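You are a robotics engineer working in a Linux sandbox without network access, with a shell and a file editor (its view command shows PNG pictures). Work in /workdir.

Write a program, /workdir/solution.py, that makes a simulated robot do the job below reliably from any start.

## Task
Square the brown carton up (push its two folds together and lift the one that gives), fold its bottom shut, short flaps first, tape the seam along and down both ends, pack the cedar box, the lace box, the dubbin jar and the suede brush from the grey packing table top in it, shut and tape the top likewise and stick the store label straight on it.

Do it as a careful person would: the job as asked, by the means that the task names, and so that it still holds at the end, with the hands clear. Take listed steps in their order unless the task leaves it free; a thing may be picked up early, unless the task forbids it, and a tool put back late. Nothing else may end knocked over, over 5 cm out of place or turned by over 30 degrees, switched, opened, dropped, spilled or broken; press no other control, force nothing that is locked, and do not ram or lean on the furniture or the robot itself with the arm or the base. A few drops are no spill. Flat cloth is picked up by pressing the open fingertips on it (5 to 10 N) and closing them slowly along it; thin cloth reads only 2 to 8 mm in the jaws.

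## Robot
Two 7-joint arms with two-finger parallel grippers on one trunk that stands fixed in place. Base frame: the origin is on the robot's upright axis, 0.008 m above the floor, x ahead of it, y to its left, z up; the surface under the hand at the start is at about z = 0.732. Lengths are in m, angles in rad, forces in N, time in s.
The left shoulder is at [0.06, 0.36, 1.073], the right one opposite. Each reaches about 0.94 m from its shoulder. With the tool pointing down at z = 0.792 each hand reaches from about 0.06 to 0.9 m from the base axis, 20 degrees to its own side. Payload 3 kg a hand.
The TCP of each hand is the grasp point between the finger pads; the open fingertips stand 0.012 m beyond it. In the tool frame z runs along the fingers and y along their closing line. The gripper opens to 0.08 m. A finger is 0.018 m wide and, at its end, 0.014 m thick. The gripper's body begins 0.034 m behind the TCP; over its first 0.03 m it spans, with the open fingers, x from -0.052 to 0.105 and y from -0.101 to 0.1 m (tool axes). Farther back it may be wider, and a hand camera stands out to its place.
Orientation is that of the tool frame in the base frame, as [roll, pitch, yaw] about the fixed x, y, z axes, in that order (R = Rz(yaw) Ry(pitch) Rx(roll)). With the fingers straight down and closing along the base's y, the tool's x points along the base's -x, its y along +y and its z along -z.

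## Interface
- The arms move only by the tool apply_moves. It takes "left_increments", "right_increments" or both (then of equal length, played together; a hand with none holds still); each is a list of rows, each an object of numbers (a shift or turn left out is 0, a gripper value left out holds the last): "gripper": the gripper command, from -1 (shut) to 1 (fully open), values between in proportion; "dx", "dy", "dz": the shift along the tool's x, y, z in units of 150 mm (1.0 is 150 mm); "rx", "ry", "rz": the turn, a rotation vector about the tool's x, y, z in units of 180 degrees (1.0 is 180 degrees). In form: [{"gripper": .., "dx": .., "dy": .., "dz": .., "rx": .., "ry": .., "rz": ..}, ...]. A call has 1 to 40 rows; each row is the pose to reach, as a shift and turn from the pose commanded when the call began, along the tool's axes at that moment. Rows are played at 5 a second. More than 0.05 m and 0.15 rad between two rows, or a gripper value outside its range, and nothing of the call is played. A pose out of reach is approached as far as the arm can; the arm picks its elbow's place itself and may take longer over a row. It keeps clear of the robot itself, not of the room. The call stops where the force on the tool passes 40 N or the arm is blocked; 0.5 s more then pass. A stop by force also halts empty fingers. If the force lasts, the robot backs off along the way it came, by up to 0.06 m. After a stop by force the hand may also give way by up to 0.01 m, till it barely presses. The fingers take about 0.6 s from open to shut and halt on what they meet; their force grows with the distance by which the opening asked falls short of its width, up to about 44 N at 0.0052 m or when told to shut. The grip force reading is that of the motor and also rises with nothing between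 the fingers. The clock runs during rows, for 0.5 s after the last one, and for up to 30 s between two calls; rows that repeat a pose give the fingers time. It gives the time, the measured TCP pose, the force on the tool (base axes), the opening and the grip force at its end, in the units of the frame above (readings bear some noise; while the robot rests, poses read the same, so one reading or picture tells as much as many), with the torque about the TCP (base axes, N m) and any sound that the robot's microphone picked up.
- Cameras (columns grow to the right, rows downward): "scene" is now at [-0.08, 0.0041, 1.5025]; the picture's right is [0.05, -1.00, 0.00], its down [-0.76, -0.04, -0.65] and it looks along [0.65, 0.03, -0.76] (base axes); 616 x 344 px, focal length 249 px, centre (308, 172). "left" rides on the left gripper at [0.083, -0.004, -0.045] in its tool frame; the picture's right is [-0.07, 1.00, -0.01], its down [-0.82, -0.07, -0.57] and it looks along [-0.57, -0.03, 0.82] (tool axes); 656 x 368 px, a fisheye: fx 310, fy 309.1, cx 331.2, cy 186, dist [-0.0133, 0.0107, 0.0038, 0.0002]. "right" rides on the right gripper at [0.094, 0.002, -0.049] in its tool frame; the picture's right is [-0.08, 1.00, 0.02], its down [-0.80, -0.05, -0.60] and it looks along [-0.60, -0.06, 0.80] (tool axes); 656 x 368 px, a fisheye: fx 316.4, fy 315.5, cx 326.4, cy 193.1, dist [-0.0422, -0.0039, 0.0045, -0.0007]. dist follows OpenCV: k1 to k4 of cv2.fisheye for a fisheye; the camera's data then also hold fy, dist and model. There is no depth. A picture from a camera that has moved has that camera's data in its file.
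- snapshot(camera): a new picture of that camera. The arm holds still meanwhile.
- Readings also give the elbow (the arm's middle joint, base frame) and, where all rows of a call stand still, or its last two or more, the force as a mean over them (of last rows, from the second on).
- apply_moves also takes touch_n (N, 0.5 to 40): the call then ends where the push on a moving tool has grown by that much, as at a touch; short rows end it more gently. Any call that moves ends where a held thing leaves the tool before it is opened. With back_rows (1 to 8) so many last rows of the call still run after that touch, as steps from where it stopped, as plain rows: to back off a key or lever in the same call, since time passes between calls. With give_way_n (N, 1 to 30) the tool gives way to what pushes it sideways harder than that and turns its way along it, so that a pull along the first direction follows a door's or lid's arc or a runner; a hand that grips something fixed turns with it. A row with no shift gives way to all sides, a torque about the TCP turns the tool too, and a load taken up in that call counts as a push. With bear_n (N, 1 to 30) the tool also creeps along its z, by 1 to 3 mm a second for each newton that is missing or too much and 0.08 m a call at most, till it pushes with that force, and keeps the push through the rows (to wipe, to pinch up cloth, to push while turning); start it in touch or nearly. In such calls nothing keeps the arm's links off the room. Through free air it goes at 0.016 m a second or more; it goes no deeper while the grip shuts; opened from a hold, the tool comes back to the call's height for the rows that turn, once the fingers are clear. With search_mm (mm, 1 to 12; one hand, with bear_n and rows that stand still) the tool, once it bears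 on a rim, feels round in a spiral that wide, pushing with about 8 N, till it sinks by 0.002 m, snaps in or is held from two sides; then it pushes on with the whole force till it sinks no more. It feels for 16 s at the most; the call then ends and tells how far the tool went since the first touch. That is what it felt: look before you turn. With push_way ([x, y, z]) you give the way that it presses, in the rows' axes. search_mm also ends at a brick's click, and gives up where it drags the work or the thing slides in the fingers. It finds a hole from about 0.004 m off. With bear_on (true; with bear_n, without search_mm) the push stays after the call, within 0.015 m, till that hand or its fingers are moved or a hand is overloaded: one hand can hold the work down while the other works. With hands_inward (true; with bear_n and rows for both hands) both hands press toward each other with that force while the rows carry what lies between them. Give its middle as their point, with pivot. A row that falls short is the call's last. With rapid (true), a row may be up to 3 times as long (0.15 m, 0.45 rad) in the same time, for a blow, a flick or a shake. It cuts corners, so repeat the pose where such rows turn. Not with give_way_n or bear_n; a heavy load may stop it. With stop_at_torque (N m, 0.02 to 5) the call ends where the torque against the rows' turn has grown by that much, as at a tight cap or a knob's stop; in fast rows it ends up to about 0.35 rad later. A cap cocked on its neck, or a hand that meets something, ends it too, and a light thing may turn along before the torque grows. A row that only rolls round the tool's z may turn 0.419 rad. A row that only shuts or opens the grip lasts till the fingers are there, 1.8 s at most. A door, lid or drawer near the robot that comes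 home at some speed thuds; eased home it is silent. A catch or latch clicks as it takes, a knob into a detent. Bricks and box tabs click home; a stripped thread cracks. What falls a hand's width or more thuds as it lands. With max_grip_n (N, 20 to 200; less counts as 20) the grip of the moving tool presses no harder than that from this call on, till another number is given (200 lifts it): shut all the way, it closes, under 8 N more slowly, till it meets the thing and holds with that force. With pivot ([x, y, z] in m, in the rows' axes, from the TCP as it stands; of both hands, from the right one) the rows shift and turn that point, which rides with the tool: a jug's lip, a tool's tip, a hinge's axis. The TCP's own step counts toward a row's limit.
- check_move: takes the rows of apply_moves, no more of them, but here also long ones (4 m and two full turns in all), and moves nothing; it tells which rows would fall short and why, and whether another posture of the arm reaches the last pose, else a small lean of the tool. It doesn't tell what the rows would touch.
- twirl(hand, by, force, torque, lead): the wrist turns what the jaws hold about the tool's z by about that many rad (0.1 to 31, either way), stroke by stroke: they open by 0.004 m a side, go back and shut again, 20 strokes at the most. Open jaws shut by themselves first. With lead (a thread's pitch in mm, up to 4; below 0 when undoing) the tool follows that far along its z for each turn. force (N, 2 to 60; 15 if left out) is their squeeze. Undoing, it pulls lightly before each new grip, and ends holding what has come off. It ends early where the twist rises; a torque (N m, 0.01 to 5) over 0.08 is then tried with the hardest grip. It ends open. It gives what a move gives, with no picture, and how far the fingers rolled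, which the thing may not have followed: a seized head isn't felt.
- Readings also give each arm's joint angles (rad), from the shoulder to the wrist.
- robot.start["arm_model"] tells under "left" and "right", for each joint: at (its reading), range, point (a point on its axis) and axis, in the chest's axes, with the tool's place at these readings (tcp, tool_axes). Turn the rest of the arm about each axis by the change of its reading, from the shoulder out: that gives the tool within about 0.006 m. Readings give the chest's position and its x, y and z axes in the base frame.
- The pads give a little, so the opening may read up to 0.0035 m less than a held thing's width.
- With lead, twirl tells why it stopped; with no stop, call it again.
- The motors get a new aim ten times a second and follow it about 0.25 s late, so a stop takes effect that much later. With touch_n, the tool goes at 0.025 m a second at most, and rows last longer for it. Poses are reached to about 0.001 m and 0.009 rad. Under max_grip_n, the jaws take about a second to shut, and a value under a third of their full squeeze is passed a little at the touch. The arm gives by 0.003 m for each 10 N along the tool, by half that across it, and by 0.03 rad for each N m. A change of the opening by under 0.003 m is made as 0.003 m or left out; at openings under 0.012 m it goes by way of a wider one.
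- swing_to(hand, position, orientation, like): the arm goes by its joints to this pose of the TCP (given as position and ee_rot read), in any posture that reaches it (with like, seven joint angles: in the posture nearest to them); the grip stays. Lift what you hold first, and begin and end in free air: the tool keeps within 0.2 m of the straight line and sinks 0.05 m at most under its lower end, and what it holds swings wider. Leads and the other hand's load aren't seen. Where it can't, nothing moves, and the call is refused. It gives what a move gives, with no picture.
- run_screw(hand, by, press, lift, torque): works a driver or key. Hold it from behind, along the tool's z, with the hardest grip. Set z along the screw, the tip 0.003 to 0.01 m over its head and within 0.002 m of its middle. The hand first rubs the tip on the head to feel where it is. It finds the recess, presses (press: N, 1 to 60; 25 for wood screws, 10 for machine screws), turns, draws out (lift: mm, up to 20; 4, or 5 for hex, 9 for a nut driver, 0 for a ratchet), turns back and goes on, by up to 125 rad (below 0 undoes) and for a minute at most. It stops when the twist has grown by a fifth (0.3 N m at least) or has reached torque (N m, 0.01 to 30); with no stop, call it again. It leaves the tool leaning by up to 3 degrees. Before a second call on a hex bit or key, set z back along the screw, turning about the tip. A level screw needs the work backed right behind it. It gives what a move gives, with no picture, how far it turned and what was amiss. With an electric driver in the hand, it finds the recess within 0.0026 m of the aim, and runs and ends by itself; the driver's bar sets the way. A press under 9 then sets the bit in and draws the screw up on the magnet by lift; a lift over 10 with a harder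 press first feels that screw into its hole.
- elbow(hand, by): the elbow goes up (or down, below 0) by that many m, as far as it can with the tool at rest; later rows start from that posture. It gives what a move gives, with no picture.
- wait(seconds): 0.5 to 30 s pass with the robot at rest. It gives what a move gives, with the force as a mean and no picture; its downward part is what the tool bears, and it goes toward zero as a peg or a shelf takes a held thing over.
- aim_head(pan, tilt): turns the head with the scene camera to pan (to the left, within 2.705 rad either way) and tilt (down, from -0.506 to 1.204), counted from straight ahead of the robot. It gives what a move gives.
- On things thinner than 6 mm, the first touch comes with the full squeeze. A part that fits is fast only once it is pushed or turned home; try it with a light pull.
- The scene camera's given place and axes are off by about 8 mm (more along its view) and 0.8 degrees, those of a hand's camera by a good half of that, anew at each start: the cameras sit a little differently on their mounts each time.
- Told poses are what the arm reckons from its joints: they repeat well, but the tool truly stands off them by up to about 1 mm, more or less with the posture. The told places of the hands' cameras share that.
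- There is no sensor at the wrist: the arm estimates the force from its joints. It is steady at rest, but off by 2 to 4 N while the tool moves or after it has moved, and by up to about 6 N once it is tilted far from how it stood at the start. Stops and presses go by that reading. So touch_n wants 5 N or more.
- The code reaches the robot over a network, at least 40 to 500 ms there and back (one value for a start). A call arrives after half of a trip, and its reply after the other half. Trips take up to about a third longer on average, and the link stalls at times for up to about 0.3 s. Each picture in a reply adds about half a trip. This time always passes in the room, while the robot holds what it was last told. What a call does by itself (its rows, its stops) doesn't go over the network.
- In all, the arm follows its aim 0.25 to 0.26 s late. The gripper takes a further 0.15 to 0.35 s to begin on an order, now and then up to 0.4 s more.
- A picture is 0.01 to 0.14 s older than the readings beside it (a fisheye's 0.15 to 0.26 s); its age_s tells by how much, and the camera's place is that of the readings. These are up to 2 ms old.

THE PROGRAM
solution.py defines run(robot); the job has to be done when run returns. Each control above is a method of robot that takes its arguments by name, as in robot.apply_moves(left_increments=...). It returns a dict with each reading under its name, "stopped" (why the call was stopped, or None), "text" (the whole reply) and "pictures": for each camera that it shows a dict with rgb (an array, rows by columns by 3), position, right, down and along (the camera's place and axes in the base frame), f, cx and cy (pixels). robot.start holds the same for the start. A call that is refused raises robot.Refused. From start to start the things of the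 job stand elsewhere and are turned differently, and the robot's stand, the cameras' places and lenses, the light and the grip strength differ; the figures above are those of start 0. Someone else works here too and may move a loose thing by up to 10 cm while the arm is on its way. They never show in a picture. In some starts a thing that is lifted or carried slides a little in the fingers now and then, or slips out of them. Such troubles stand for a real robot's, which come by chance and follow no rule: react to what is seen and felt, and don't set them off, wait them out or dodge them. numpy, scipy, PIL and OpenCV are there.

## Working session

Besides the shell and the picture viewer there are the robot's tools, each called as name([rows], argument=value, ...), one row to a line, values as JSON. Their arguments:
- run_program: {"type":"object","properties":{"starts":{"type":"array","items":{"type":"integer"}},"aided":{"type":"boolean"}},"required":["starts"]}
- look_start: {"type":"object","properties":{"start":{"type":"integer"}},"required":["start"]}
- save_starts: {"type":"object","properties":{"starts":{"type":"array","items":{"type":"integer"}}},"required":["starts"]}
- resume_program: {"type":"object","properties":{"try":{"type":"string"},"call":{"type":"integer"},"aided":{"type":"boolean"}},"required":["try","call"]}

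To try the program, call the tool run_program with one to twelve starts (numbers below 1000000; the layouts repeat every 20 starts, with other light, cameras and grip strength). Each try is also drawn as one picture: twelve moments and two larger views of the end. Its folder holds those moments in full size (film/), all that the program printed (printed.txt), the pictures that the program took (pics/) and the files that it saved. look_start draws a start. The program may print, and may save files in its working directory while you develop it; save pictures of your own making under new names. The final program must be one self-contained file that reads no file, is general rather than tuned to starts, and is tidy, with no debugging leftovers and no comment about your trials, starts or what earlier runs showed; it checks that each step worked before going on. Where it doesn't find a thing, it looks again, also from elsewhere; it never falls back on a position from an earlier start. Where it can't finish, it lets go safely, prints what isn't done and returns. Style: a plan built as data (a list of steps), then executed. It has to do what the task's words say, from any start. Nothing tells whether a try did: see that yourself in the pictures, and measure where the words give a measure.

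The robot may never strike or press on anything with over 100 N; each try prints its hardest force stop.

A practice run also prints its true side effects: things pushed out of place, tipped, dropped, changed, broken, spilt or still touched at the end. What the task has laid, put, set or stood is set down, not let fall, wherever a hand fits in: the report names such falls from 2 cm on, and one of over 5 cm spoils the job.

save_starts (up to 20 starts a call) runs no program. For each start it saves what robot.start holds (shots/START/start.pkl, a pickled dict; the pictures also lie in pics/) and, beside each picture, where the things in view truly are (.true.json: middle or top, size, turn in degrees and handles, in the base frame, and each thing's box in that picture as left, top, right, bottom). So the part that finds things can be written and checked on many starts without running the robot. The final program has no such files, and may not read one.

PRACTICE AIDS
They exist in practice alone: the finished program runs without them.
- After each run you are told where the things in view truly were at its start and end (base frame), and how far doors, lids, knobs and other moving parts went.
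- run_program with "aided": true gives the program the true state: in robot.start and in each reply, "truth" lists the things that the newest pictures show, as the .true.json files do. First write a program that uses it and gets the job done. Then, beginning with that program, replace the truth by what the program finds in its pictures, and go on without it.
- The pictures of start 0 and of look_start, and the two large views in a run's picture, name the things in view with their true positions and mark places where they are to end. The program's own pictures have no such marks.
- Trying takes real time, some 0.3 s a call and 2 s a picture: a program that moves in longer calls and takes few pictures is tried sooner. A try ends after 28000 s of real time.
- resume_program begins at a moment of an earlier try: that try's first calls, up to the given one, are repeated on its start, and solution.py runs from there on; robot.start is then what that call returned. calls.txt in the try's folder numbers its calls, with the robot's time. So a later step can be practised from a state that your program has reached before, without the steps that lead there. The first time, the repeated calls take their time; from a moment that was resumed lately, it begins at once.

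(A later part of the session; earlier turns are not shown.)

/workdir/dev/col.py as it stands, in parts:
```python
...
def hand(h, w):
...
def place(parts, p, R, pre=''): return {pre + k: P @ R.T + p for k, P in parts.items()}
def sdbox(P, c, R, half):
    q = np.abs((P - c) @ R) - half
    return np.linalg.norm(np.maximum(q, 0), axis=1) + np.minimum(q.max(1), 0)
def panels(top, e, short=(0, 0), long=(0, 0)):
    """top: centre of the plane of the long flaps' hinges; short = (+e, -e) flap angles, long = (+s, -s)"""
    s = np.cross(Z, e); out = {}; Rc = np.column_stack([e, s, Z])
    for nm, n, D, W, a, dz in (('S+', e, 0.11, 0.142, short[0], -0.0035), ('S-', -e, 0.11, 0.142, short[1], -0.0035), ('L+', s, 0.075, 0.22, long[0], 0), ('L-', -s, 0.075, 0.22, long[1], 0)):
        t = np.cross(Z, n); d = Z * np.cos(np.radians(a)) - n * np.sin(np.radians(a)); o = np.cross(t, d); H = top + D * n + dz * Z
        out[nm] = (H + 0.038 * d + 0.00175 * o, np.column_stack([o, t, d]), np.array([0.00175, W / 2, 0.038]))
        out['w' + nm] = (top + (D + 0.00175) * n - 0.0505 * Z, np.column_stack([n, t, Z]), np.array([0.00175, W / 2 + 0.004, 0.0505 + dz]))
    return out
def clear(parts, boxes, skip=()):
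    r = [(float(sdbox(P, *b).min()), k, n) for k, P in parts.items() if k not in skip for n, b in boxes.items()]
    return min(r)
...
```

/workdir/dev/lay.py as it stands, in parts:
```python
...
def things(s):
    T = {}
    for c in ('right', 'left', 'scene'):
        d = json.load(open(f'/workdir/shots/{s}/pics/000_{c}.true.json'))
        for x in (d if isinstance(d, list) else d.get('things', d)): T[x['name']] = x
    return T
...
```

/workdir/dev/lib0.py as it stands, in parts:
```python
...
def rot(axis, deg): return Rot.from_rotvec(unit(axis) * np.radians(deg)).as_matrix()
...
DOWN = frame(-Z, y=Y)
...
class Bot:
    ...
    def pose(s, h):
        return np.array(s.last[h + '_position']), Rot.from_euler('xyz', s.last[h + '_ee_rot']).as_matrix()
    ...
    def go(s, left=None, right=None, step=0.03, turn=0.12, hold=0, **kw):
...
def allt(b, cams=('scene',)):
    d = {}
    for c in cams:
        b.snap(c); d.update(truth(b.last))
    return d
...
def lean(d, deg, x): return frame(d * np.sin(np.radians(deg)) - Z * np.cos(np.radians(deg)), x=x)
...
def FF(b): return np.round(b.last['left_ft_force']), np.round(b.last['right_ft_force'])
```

```bash
cd /workdir/dev
python - <<'E'
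from lay import *
for k in ('cedar box','lace box','dubbin jar','suede brush','red tape gun','store label'):
    print(k,{(tuple(things(s)[k]['size']),things(s)[k]['tilt'],round(np.diff(things(s)[k]['foot_top_z'])[0],3)) for s in range(20) if k in things(s)})
E
cat > /tmp/k.py <<'E'
import sys; sys.path.insert(0,'/workdir/dev')
from col import *
H=hand('left',0.056); H['cam']=H['cam']+[0.008,0,0]
P0=np.vstack(list(H.values()))[::2]
top=np.array([0,0,.1025])
for sh in (0,-35):
  B=panels(top,X,short=(sh,sh),long=(-50,-50))
  for b in (0,10,20,30):
    row=[]
    for a in (10,20,27,35):
        R=rot(Y,-b)@rot(X,a)@lean(X,0,Y); Q=P0@R.T
        z=max(0.028,0.008-Q[:,2].min()); Q=Q[Q[:,2]+z<0.19]
        best=(-1,0,0)
        for e in np.arange(0,.07,.005):
            c=max((min(sdbox(Q+[e,s,z],*x).min() for x in B.values()),s) for s in np.arange(-.03,.04,.004))
            if c[0]>0.003 or (best[0]<0.003 and c[0]>best[0]): best=(c[0],e,c[1])
        row.append(f'a{a}: z{z*1e3:.0f} clr{best[0]*1e3:.0f} e{best[1]*1e3:.0f} s{best[2]*1e3:.0f}')
    print(sh,'b',b,' | '.join(row))
E
python /tmp/k.py
```

```text
cedar box {((0.1, 0.05, 0.036), 0, np.float64(0.036))}
lace box {((0.095, 0.04, 0.026), 0, np.float64(0.026))}
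dubbin jar {((0.052, 0.052, 0.044), 0, np.float64(0.044)), ((0.052, 0.052, 0.044), 0, np.float64(0.045))}
suede brush {((0.11, 0.036, 0.032), 0, np.float64(0.032))}
red tape gun {((0.307, 0.125, 0.058), 0, np.float64(0.058))}
store label {((0.06, 0.09, 0.0), 0, np.float64(0.001)), ((0.06, 0.09, 0.0), 0, np.float64(0.002))}
0 b 0 a10: z28 clr-1 e0 s38 | a20: z28 clr-1 e0 s2 | a27: z28 clr4 e0 s18 | a35: z28 clr4 e0 s38
0 b 10 a10: z28 clr-2 e10 s22 | a20: z28 clr-1 e10 s22 | a27: z28 clr2 e10 s18 | a35: z28 clr2 e10 s38
0 b 20 a10: z32 clr-1 e20 s-6 | a20: z33 clr-1 e25 s6 | a27: z34 clr-1 e20 s18 | a35: z34 clr0 e20 s38
0 b 30 a10: z37 clr-1 e30 s38 | a20: z38 clr-1 e30 s10 | a27: z39 clr-1 e30 s14 | a35: z41 clr2 e30 s38
-35 b 0 a10: z28 clr-1 e0 s38 | a20: z28 clr-1 e0 s2 | a27: z28 clr4 e0 s18 | a35: z28 clr4 e0 s38
-35 b 10 a10: z28 clr-2 e5 s22 | a20: z28 clr-1 e5 s22 | a27: z28 clr2 e10 s18 | a35: z28 clr3 e10 s38
-35 b 20 a10: z32 clr-1 e20 s-6 | a20: z33 clr-1 e25 s6 | a27: z34 clr-1 e20 s18 | a35: z34 clr0 e20 s38
-35 b 30 a10: z37 clr-1 e30 s38 | a20: z38 clr-1 e30 s10 | a27: z39 clr-1 e30 s14 | a35: z41 clr3 e35 s38
```

```bash
cd /workdir/dev; cat > e21.py <<'E'
def run(robot):
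    b = Bot(robot); zt = 0.737; b.strict = False
    def where():
        d = allt(b, ('left', 'scene')); w = d['brown carton back wall'] if 'brown carton back wall' in d else None
        f = d.get('brown carton'); o = []
        if w: o.append(np.array(w['centre']) - 0.0767 * Y)
        if f: o.append(np.array(f['centre']) + 0.0767 * Y)
        c = np.mean(o, 0); c[2] = zt
        return c, (f or w)['yaw'], d['brown carton back top flap']['now'] if 'brown carton back top flap' in d else None
    b.go(right=[([0.5, -0.35, 1.1], DOWN)])
    for a, z, s0 in ((0, 0.068, -0.028), (15, 0.052, -0.004), (25, 0.04, 0.014), (30, 0.03, 0.024)):
        c, yaw, _ = where(); e = rot(Z, (yaw + 90) % 180 - 90) @ X; s = np.cross(Z, e); R = rot(e, a) @ lean(e, 0, s); p = c + s0 * s + z * Z
        b.go(left=[(p + 0.16 * Z, R, 0.05), (p + 0.04 * Z, R, 0.05)]); o = b.go(left=[(p, R, 0.05)], step=0.005, touch_n=7); print('a', a, 'z', b.pose('left')[0][2] - zt, *FF(b))
        p = b.cmd['left'][0]
        for ds in (0.025, -0.025):
            b.go(left=[(p + ds * s, R, 0.05)], step=0.005); c2, y2, fl = where(); print('   ', ds, 'tcp rel', round((b.pose('left')[0] - c2) @ s, 4), round((b.pose('left')[0] - c2) @ e, 4), y2, fl, FF(b)[0])
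        b.go(left=[(p, R, 0.05)], step=0.005); b.go(left=[(p + 0.16 * Z, R, 0.05)], step=0.015)
E
cat lib0.py e21.py > ../solution.py
cat > /tmp/k.py <<'E'
import sys; sys.path.insert(0,'/workdir/dev')
from col import *
H=hand('left',0.05); top=np.array([0,0,.1025]); B=panels(top,X,long=(-53,-53))
for a,z,s0 in ((0, 0.068, -0.028), (15, 0.052, -0.004), (25, 0.04, 0.014), (30, 0.03, 0.024)):
    R=rot(X,a)@lean(X,0,Y); o=[]
    for d in (1,-1):
        for s in s0+d*np.arange(0,.05,.001):
            c=clear(place(H,np.array([0,s,z]),R),B)
            if c[0]<0.0005: o.append((round(s,3),c[1:])); break
    print(a,z,o)
E
python /tmp/k.py
```

```text
0 0.068 [(np.float64(-0.01), ('cam', 'L+')), (np.float64(-0.037), ('box', 'L-'))]
15 0.052 [(np.float64(0.021), ('cam', 'L+')), (np.float64(-0.009), ('box', 'wL-'))]
25 0.04 [(np.float64(0.039), ('cam', 'L+')), (np.float64(0.01), ('box', 'wL-'))]
30 0.03 [(np.float64(0.042), ('cam', 'L+')), (np.float64(0.019), ('wrist', 'L-'))]
```

resume_program(try="036_start14", call=201, aided=true)

```text
start 14: the program ran to its end; ended at 397 s after 49 calls; force stops 0; side effects: none; picture: runs/038_start14/film.png
truly, at the start (base frame, m): brown carton middle [0.674, 0.004, 0.739], turned -76.0 degrees; cedar box middle [0.731, 0.35, 0.755], turned 171.0 degrees; brown carton inside top [0.631, -0.007, 0.815], turned -76.0 degrees; lace box middle [0.765, 0.243, 0.75], turned 123.0 degrees; dubbin jar middle [0.424, 0.099, 0.759], turned -125.0 degrees; suede brush middle [0.583, 0.23, 0.753], turned -171.0 degrees; store label middle [0.383, -0.528, 0.812], turned -118.0 degrees; brown carton back bottom flap middle [0.624, -0.163, 0.748], turned to 0.0 degrees (shut 90.0, open 0.0); red tape gun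 middle [0.55, -0.37, 0.766], turned -44.0 degrees; brown carton back wall middle [0.71, -0.142, 0.748], turned to 178.0 degrees (shut 90.0, open 0.0); brown carton left bottom flap middle [0.583, 0.017, 0.745], turned to 0.0 degrees (shut 90.0, open 0.0); brown carton left wall middle [0.666, 0.038, 0.745], turned to 2.0 degrees (shut 90.0, open 0.0); brown carton front bottom flap middle [0.588, -0.018, 0.739], turned to 0.0 degrees (shut 90.0, open 0.0); brown carton left top flap middle [0.748, 0.058, 0.745], turned to 0.0 degrees (shut 90.0, open 0.0); brown carton back top flap middle [0.797, -0.12, 0.748], turned to 0.0 degrees (shut 90.0, open 0.0); brown carton front top flap middle [0.76, 0.025, 0.739], turned to 0.0 degrees (shut 90.0, open 0.0)
truly, at the end (base frame, m): brown carton middle [0.628, -0.132, 0.789], turned 178.0 degrees; cedar box middle [0.731, 0.35, 0.755], turned 171.0 degrees; brown carton inside top [0.631, -0.056, 0.745], turned 178.0 degrees; lace box middle [0.765, 0.243, 0.75], turned 123.0 degrees; dubbin jar middle [0.424, 0.099, 0.759], turned -125.0 degrees; suede brush middle [0.583, 0.229, 0.753], turned -171.0 degrees; store label middle [0.383, -0.528, 0.812], turned -118.0 degrees; brown carton back top flap middle [0.628, 0.052, 0.863], turned to -52.6 degrees (shut 90.0, open 0.0); brown carton right top flap middle [0.516, -0.052, 0.874], turned to -0.5 degrees (shut 90.0, open 0.0); brown carton left top flap middle [0.74, -0.059, 0.874], turned to -0.0 degrees (shut 90.0, open 0.0); brown carton front top flap middle [0.627, -0.163, 0.863], turned to -52.8 degrees (shut 90.0, open 0.0); brown carton back wall middle [0.627, 0.021, 0.789], turned to 92.4 degrees (shut 90.0, open 0.0); brown carton right wall middle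 [0.516, -0.052, 0.789], turned to 87.6 degrees (shut 90.0, open 0.0); brown carton left wall middle [0.74, -0.059, 0.789], turned to 87.6 degrees (shut 90.0, open 0.0); brown carton back bottom flap middle [0.626, -0.017, 0.739], turned to 90.2 degrees (shut 90.0, open 0.0); brown carton front bottom flap middle [0.63, -0.094, 0.739], turned to 90.2 degrees (shut 90.0, open 0.0)
truly, parts that move: brown carton back bottom flap turns from 90 (shut) to 0 (open) degrees: 0 at the start, 0 to 90.2 on the way, 90.2 at the end; brown carton back wall turns from 90 (shut) to 0 (open) degrees: 178 at the start, 92.4 to 178 on the way, 92.4 at the end; brown carton left bottom flap turns from 90 (shut) to 0 (open) degrees: 0 at the start, 0 to 89.9 on the way, 89.8 at the end; brown carton left wall turns from 90 (shut) to 0 (open) degrees: 2 at the start, 2 to 87.6 on the way, 87.6 at the end; brown carton front bottom flap turns from 90 (shut) to 0 (open) degrees: 0 at the start, 0 to 90.2 on the way, 90.2 at the end; brown carton left top flap turns from 90 (shut) to 0 (open) degrees: 0 at the start, 0 to 0 on the way, -0 at the end; brown carton back top flap turns from 90 (shut) to 0 (open) degrees: 0 at the start, -52.9 to 0 on the way, -52.6 at the end; brown carton front top flap turns from 90 (shut) to 0 (open) degrees: 0 at the start, -53 to 0 on the way, -52.8 at the end
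a 0 z 0.06869999999999998 [1. 0. 2.] [-1.  0.  1.]
    0.025 tcp rel -0.0029 0.0011 179.0 -52.9 [ 1. -0.  1.]
    -0.025 tcp rel -0.0383 0.0007 179.0 None [-1.  3.  2.]
a 15 z 0.0524 [0. 0. 0.] [-1.  0.  0.]
    0.025 tcp rel 0.0207 0.0009 179.0 -52.8 [ 2.  0. -0.]
    -0.025 tcp rel -0.0072 0.0001 179.0 -52.8 [ 1.  0. -1.]
a 25 z 0.040100000000000025 [ 0. -0.  1.] [-1.  1.  2.]
    0.025 tcp rel 0.0384 0.0009 179.0 -52.8 [ 0. -1.  1.]
    -0.025 tcp rel 0.0068 0.0003 179.0 -52.7 [0. 2. 0.]
a 30 z 0.03290000000000004 [0. 0. 0.] [-1. -1.  1.]
    0.025 tcp rel 0.0234 -0.0004 177.0 -52.7 [ 0. -0.  1.]
    -0.025 tcp rel 0.0078 -0.0 178.0 -52.6 [1. 2. 2.]
```

```bash
cd /workdir/dev
cat > /tmp/k.py <<'E'
import sys; sys.path.insert(0,'/workdir/dev')
from col import *
H=hand('left',0.056); P0=np.vstack(list(H.values()))
def room(z,half,h,ang):
    t=np.radians(ang); return np.where(z<h+0.076*np.cos(t)+0.006, half+np.maximum(0,z-h-0.002)*np.tan(t), 1)
for sh in (0,50):
  for z in (.04,.048,.056,.064):
    row=[]
    for b in (10,15,20,25,30,35,40):
      best=None
      for a in (5,10,15,20,25,30):
        R=rot(Y,-b)@rot(X,a)@lean(X,0,Y); Q=P0@R.T+[0,0,z]
        if Q[:,2].min()<0.009: continue
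        re=room(Q[:,2],.11,.099,sh); rs=room(Q[:,2],.075,.1025,50)
        e1,e0=(re-Q[:,0]).min(),(-re-Q[:,0]).max(); s1,s0=(rs-Q[:,1]).min(),(-rs-Q[:,1]).max()
        if s1-s0>0.016 and e1-e0>0.006 and best is None: best=f'b{b} a{a} e{e0*1e3:.0f}..{e1*1e3:.0f} s{(s0+s1)*500:.0f} lo{place(H,np.array([0,0,z]),R)["palm"][:,2].min()*1e3:.0f}'
      row.append(best or '-')
    print(sh,z,' | '.join(row))
E
python /tmp/k.py
```

```text
0 0.04 - | - | - | - | - | - | -
0 0.048 - | - | - | - | - | - | -
0 0.056 - | - | - | - | - | - | -
0 0.064 - | - | - | - | - | - | -
50 0.04 b10 a25 e4..14 s19 lo45 | - | - | - | - | - | -
50 0.048 b10 a20 e3..14 s11 lo56 | b15 a25 e10..17 s22 lo44 | b20 a25 e18..26 s19 lo35 | b25 a30 e27..36 s27 lo23 | - | - | -
50 0.056 b10 a15 e1..15 s4 lo66 | b15 a15 e8..29 s2 lo57 | b20 a20 e15..40 s12 lo45 | b25 a25 e23..50 s22 lo34 | b30 a25 e32..64 s19 lo25 | b35 a30 e34..68 s25 lo14 | -
50 0.064 b10 a10 e0..28 s-3 lo77 | b15 a10 e5..42 s-5 lo67 | b20 a15 e12..53 s4 lo56 | b25 a15 e20..66 s2 lo47 | b30 a20 e29..67 s11 lo35 | b35 a25 e35..68 s20 lo24 | b40 a30 e36..69 s26 lo14
```

```bash
cd /workdir/dev
cat > e20.py <<'E'
def run(robot):
    b = Bot(robot); zt = 0.737; b.strict = False
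    e = rot(Z, -1) @ X; s = np.cross(Z, e); R = lean(e, 0, s)
    for depth, step in ((0.013, 0.006), (0.013, 0.015), (0.018, 0.03), (0.013, 0.03)):
        p = np.array(allt(b, ('left', 'scene'))['dubbin jar']['centre']) + 0.022 * Z; g = p + (0.011 - depth) * Z
        b.go(left=[(p + 0.1 * Z, R, 0.08), (p + 0.04 * Z, R, 0.08)]); b.go(left=[(g, R, 0.08)], step=0.01); b.go(left=[(g, R, 0)], hold=4)
        for z in (0.0, 0.02, 0.13, 0.02):
            o = b.go(left=[(g + z * Z, R, 0)], step=step); print(depth, step, z, b.last['left_gripper_width'], b.last['left_grasp_force'], np.array(allt(b, ('left',))['dubbin jar']['centre']) - b.pose('left')[0], o['stopped'])
            if o['stopped']: break
        b.go(left=[(g, R, 0)], step=0.004); b.go(left=[(g, R, 0.08)], hold=2); b.go(left=[(p + 0.1 * Z, R, 0.08)])
E
cat lib0.py e20.py > ../solution.py
```

```text
(no output)
```

resume_program(try="036_start14", call=201, aided=true)

```text
start 14: the program ran to its end; ended at 411 s after 62 calls; force stops 2, the hardest at 48 N; side effects: kit dubbin was dropped, not set down; dubbin jar was let fall 6 cm into its place; picture: runs/039_start14/film.png
truly, at the start (base frame, m): brown carton middle [0.674, 0.004, 0.739], turned -76.0 degrees; cedar box middle [0.731, 0.35, 0.755], turned 171.0 degrees; brown carton inside top [0.631, -0.007, 0.815], turned -76.0 degrees; lace box middle [0.765, 0.243, 0.75], turned 123.0 degrees; dubbin jar middle [0.424, 0.099, 0.759], turned -125.0 degrees; suede brush middle [0.583, 0.23, 0.753], turned -171.0 degrees; store label middle [0.383, -0.528, 0.812], turned -118.0 degrees; brown carton back bottom flap middle [0.624, -0.163, 0.748], turned to 0.0 degrees (shut 90.0, open 0.0); red tape gun middle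 [0.55, -0.37, 0.766], turned -44.0 degrees; brown carton back wall middle [0.71, -0.142, 0.748], turned to 178.0 degrees (shut 90.0, open 0.0); brown carton left bottom flap middle [0.583, 0.017, 0.745], turned to 0.0 degrees (shut 90.0, open 0.0); brown carton left wall middle [0.666, 0.038, 0.745], turned to 2.0 degrees (shut 90.0, open 0.0); brown carton front bottom flap middle [0.588, -0.018, 0.739], turned to 0.0 degrees (shut 90.0, open 0.0); brown carton left top flap middle [0.748, 0.058, 0.745], turned to 0.0 degrees (shut 90.0, open 0.0); brown carton back top flap middle [0.797, -0.12, 0.748], turned to 0.0 degrees (shut 90.0, open 0.0); brown carton front top flap middle [0.76, 0.025, 0.739], turned to 0.0 degrees (shut 90.0, open 0.0)
truly, at the end (base frame, m): brown carton middle [0.634, -0.084, 0.789], turned 178.0 degrees; cedar box middle [0.731, 0.35, 0.755], turned 171.0 degrees; brown carton inside top [0.638, -0.007, 0.745], turned 178.0 degrees; dubbin jar middle [0.407, 0.106, 0.759], turned -124.0 degrees; suede brush middle [0.583, 0.229, 0.753], turned -171.0 degrees; store label middle [0.383, -0.528, 0.812], turned -118.0 degrees; brown carton right top flap middle [0.523, -0.002, 0.874], turned to 0.0 degrees (shut 90.0, open 0.0); brown carton right wall middle [0.523, -0.002, 0.789], turned to 87.6 degrees (shut 90.0, open 0.0); brown carton back top flap middle [0.636, 0.1, 0.863], turned to -52.8 degrees (shut 90.0, open 0.0); brown carton right bottom flap middle [0.561, -0.002, 0.742], turned to 89.9 degrees (shut 90.0, open 0.0); brown carton back wall middle [0.635, 0.07, 0.789], turned to 92.4 degrees (shut 90.0, open 0.0); brown carton back bottom flap middle [0.633, 0.032, 0.739], turned to 90.2 degrees (shut 90.0, open 0.0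); brown carton front top flap middle [0.633, -0.114, 0.863], turned to -52.9 degrees (shut 90.0, open 0.0); red tape gun middle [0.551, -0.37, 0.766], turned -44.0 degrees; brown carton left bottom flap middle [0.708, -0.012, 0.742], turned to 89.9 degrees (shut 90.0, open 0.0); brown carton left top flap middle [0.747, -0.012, 0.874], turned to -0.0 degrees (shut 90.0, open 0.0)
truly, parts that move: brown carton back bottom flap turns from 90 (shut) to 0 (open) degrees: 0 at the start, 0 to 90.2 on the way, 90.2 at the end; brown carton back wall turns from 90 (shut) to 0 (open) degrees: 178 at the start, 92.4 to 178 on the way, 92.4 at the end; brown carton left bottom flap turns from 90 (shut) to 0 (open) degrees: 0 at the start, 0 to 89.9 on the way, 89.9 at the end; brown carton left wall turns from 90 (shut) to 0 (open) degrees: 2 at the start, 2 to 87.6 on the way, 87.6 at the end; brown carton front bottom flap turns from 90 (shut) to 0 (open) degrees: 0 at the start, 0 to 90.2 on the way, 90.2 at the end; brown carton left top flap turns from 90 (shut) to 0 (open) degrees: 0 at the start, 0 to 0 on the way, -0 at the end; brown carton back top flap turns from 90 (shut) to 0 (open) degrees: 0 at the start, -52.9 to 0 on the way, -52.8 at the end; brown carton front top flap turns from 90 (shut) to 0 (open) degrees: 0 at the start, -53 to 0 on the way, -52.9 at the end
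0.013 0.006 0.0 0.0505 44.0 [-0.0002 -0.0004 -0.0203] None
0.013 0.006 0.02 0.0505 43.5 [-0.0006 -0.0002 -0.0194] None
0.013 0.006 0.13 0.0505 43.9 [-0.0005 -0.0005 -0.0195] None
0.013 0.006 0.02 0.0505 43.3 [ 0.0002 -0.0003 -0.0194] None
0.013 0.015 0.0 0.0505 44.2 [ 0.     -0.0006 -0.0201] None
0.013 0.015 0.02 0.0505 44.4 [ 0.0001 -0.0006 -0.0197] None
  !! left stopped stopped in row 7 (left hand): the held thing left the tool; the commanded pose is now the  err [ 0.0007  0.0004 -0.0265] 0.006 
0.013 0.015 0.13 0.026 0.0 [-0.0027  0.0086 -0.1235] stopped in row 7 (left hand): the held thing left the tool; the commanded pose is now the measured one
  !! left stopped stopped in row 26 (left hand): the force on the tool passed its limit at 44 N (the reading err [ 0.0019 -0.0008  0.0147] 0.004 
  !! left stopped stopped in row 3 (left hand): the force on the tool passed its limit at 48 N (the readings err [ 0.0033 -0.0028  0.0148] 0.005 
0.018 0.03 0.0 0.0512 44.1 [-0.0006 -0.001  -0.0142] None
0.018 0.03 0.02 0.0512 44.1 [-0.0004 -0.0011 -0.0146] None
0.018 0.03 0.13 0.0512 43.6 [-0.0002 -0.0005 -0.0141] None
0.018 0.03 0.02 0.0512 44.3 [-0.0002 -0.0003 -0.014 ] None
0.013 0.03 0.0 0.0505 43.7 [-0.0005 -0.0002 -0.0195] None
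0.013 0.03 0.02 0.0505 43.9 [ 0.     -0.0007 -0.0194] None
0.013 0.03 0.13 0.0505 44.5 [-0.0008 -0.0006 -0.019 ] None
0.013 0.03 0.02 0.0505 44.2 [ 0.0001 -0.0003 -0.0198] None
```

```bash
cd /workdir; ls -la dev; ls; cat dev/lib0.py
```

```text
total 144
drwxr-xr-x 2 agent agent 4096 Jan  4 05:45 .
drwxr-xr-x 7 agent agent 4096 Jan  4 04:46 ..
-rw-r--r-- 1 agent agent 3284 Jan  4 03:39 cam.py
-rw-r--r-- 1 agent agent 3704 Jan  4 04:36 col.py
-rw-r--r-- 1 agent agent 1282 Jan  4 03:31 e1.py
-rw-r--r-- 1 agent agent 1170 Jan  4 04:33 e10.py
-rw-r--r-- 1 agent agent 2326 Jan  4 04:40 e11.py
-rw-r--r-- 1 agent agent 1688 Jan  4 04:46 e12.py
-rw-r--r-- 1 agent agent 2306 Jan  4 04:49 e13.py
-rw-r--r-- 1 agent agent 1250 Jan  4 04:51 e14.py
-rw-r--r-- 1 agent agent  635 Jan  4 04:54 e15.py
-rw-r--r-- 1 agent agent 2617 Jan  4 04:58 e16.py
-rw-r--r-- 1 agent agent 1280 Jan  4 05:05 e17.py
-rw-r--r-- 1 agent agent 1033 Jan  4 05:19 e18.py
-rw-r--r-- 1 agent agent 1327 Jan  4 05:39 e19.py
-rw-r--r-- 1 agent agent 2300 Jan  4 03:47 e2.py
-rw-r--r-- 1 agent agent  886 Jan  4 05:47 e20.py
-rw-r--r-- 1 agent agent 1349 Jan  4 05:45 e21.py
-rw-r--r-- 1 agent agent 2822 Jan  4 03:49 e2b.py
-rw-r--r-- 1 agent agent 1706 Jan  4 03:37 e3.py
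-rw-r--r-- 1 agent agent 1211 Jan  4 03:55 e4.py
-rw-r--r-- 1 agent agent 1488 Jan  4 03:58 e5.py
-rw-r--r-- 1 agent agent 1263 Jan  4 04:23 e6.py
-rw-r--r-- 1 agent agent 1586 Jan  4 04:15 e7.py
-rw-r--r-- 1 agent agent  384 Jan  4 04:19 e8.py
-rw-r--r-- 1 agent agent 1122 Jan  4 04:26 e9.py
-rw-r--r-- 1 agent agent  586 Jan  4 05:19 flip.py
-rw-r--r-- 1 agent agent 2191 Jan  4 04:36 k1.py
-rw-r--r-- 1 agent agent  739 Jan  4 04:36 k2.py
-rw-r--r-- 1 agent agent  413 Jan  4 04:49 k3.py
-rw-r--r-- 1 agent agent 2868 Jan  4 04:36 kin.py
-rw-r--r-- 1 agent agent 1529 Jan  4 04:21 lay.py
-rw-r--r-- 1 agent agent 6139 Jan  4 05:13 lib0.py
-rwxr-xr-x 1 agent agent  617 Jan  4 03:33 m.py
-rw-r--r-- 1 agent agent 2480 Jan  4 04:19 sq.py
dev
pics
runs
shots
solution.py
start0
import numpy as np, cv2, json, pickle
from scipy.spatial.transform import Rotation as Rot, Slerp
np.set_printoptions(precision=4, suppress=True, linewidth=160)
X, Y, Z = np.eye(3)
def unit(v):
    v = np.asarray(v, float); return v / np.linalg.norm(v)
def rot(axis, deg): return Rot.from_rotvec(unit(axis) * np.radians(deg)).as_matrix()
def frame(z, y=None, x=None):
    z = unit(z)
    if y is not None:
        y = unit(np.asarray(y, float) - np.dot(y, z) * z); x = np.cross(y, z)
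    else:
        x = unit(np.asarray(x, float) - np.dot(x, z) * z); y = np.cross(z, x)
    return np.column_stack([x, y, z])
DOWN = frame(-Z, y=Y)
class Stop(Exception): pass
class Bot:
    strict = True
    def __init__(s, robot):
        s.r = robot; s.last = robot.start; s.cmd = {}; s.grip = {}; s.n = 0
        for h in ('left', 'right'): s.cmd[h] = s.pose(h)
    def pose(s, h):
        return np.array(s.last[h + '_position']), Rot.from_euler('xyz', s.last[h + '_ee_rot']).as_matrix()
    def note(s, o):
        s.last = {**s.last, **o}; return o
    def rows(s, paths, step=0.03, turn=0.12, hold=0):
        """paths: hand -> list of (p, R, grip)"""
        n = len(next(iter(paths.values())))
        cur = {h: s.cmd[h] for h in paths}; out = {h: [] for h in paths}
        for i in range(n):
            k = 1
            for h in paths:
                p, R, g = paths[h][i]; p0, R0 = cur[h]
                k = max(k, int(np.ceil(np.linalg.norm(p - p0) / step - 1e-9)), int(np.ceil(Rot.from_matrix(R0.T @ R).magnitude() / turn - 1e-9)))
            for h in paths:
                p, R, g = paths[h][i]; p0, R0 = cur[h]; rv = Rot.from_matrix(R0.T @ R).as_rotvec()
                for j in range(1, k + 1):
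                    out[h].append((p0 + (p - p0) * j / k, R0 @ Rot.from_rotvec(rv * j / k).as_matrix(), g))
                cur[h] = (p, R)
        for h in out: out[h] += [out[h][-1]] * hold
        return out
    def enc(s, h, rows):
        p0, R0 = s.cmd[h]; res = []
        for p, R, g in rows:
            d = R0.T @ (p - p0) / 0.15; r = Rot.from_matrix(R0.T @ R).as_rotvec() / np.pi
            row = dict(zip(('dx', 'dy', 'dz', 'rx', 'ry', 'rz'), map(float, [*d, *r])))
            if g is not None: row['gripper'] = float(np.clip(g / 0.04 - 1, -1, 1))
            res.append(row)
        return res
    def go(s, left=None, right=None, step=0.03, turn=0.12, hold=0, **kw):
        paths = {h: [(np.array(w[0], float), w[1], w[2] if len(w) > 2 else None) for w in p] for h, p in (('left', left), ('right', right)) if p is not None}
        rows = s.rows(paths, step, turn, hold); n = len(next(iter(rows.values()))); i = 0
        while i < n:
            j = min(n, i + 40)
            while j > i + 1 and any(Rot.from_matrix(s.cmd[h][1].T @ r[1]).magnitude() > 2.9 for h in rows for r in rows[h][i:j]): j -= 1
            o = s.note(s.r.apply_moves(**{h + '_increments': s.enc(h, rows[h][i:j]) for h in rows}, **kw))
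            for h in rows:
                s.cmd[h] = rows[h][j - 1][:2]
                p, R = s.pose(h)
                if o['stopped'] or np.linalg.norm(p - s.cmd[h][0]) > 0.025 or Rot.from_matrix(R.T @ s.cmd[h][1]).magnitude() > 0.08:
                    print('  !!', h, 'stopped', (o['stopped'] or '')[:90], 'err', p - s.cmd[h][0], round(Rot.from_matrix(R.T @ s.cmd[h][1]).magnitude(), 3), '')
                    s.cmd[h] = (p, R)
            if o['stopped'] and 'touch_n' not in kw and s.strict: raise Stop()
            if o['stopped']: break
            i = j
        return o
    def swing(s, h, p, R, like=None):
        kw = {} if like is None else {'like': list(map(float, like))}
        o = s.note(s.r.swing_to(hand=h, position=list(map(float, p)), orientation=list(map(float, Rot.from_matrix(R).as_euler('xyz'))), **kw))
        s.cmd[h] = s.pose(h); return o
    def snap(s, cam):
        return s.note(s.r.snapshot(camera=cam))['pictures'][cam]
    def show(s, tag=''):
        o = s.last
        print(f"[{tag}] t={o['time_s']}", *[f"{h[0]}: p={np.array(o[h+'_position'])} F={np.array(o[h+'_ft_force']).round(1)} w={o[h+'_gripper_width']}" for h in ('left', 'right')])
def truth(o):
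    t = o['truth']
    if isinstance(t, dict): t = t.get('things', t)
    return {x['name']: x for x in t}
def allt(b, cams=('scene',)):
    d = {}
    for c in cams:
        b.snap(c); d.update(truth(b.last))
    return d
def angles(d):
    s = ' '.join(f"{''.join(w[0] for w in k.split()[2:])}={v['now']:.0f}" for k, v in sorted(d.items()) if 'now' in v)
    c = d.get('brown carton')
    return s + (f" | carton {c['centre']} yaw {c['yaw']} tilt {c['tilt']} size {c['size']}" if c else '')

def ang(b, cams=('scene',)):
    d = allt(b, cams)
    s = ' '.join(f"{''.join(w[0] for w in k.split()[2:])}={v['now']:.0f}" for k, v in sorted(d.items()) if 'now' in v and abs(v['now']) > 0.5 and ('wall' not in k or 'left' in k))
    c = d.get('brown carton')
    return s + (f" | {c['centre']} yaw {c['yaw']:.0f} tilt {c['tilt']}" if c else '')
CAMP = {'left': np.array([0.083, -0.004, -0.045]), 'right': np.array([0.094, 0.002, -0.049])}
CAMR = {'left': np.array([[-0.07, 1, -0.01], [-0.82, -0.07, -0.57], [-0.57, -0.03, 0.82]]), 'right': np.array([[-0.08, 1, 0.02], [-0.8, -0.05, -0.6], [-0.6, -0.06, 0.8]])}
def lookpose(h, eye, at, down=Z):
    """tool pose that puts the camera at eye, looking at `at`, picture-down ~ down"""
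    Rc = frame(np.asarray(at, float) - eye, y=down)
    Ct = frame(CAMR[h][2], y=CAMR[h][1])
    R = Rc @ Ct.T
    return np.asarray(eye, float) - R @ CAMP[h], R
def cen(d, k): return np.array(d['brown carton' + (' ' + k if k else '')]['centre'])
def lean(d, deg, x): return frame(d * np.sin(np.radians(deg)) - Z * np.cos(np.radians(deg)), x=x)
def gunpose(roller, e, p, dz=0.004):
    s = np.cross(Z, e); G = rot(s, p) @ np.column_stack([e, Z, -s]); o = roller - G @ [0.141, -0.05, 0]
    return o, G, o + G @ [-0.048, -0.017, dz], G @ DOWN
def arc(H, n, a, r, off=0.0175):
    s, c = np.sin(np.radians(a)), np.cos(np.radians(a))
    return H + r * (s * n + c * Z) + off * (-c * n + s * Z)
def FF(b): return np.round(b.last['left_ft_force']), np.round(b.last['right_ft_force'])
```

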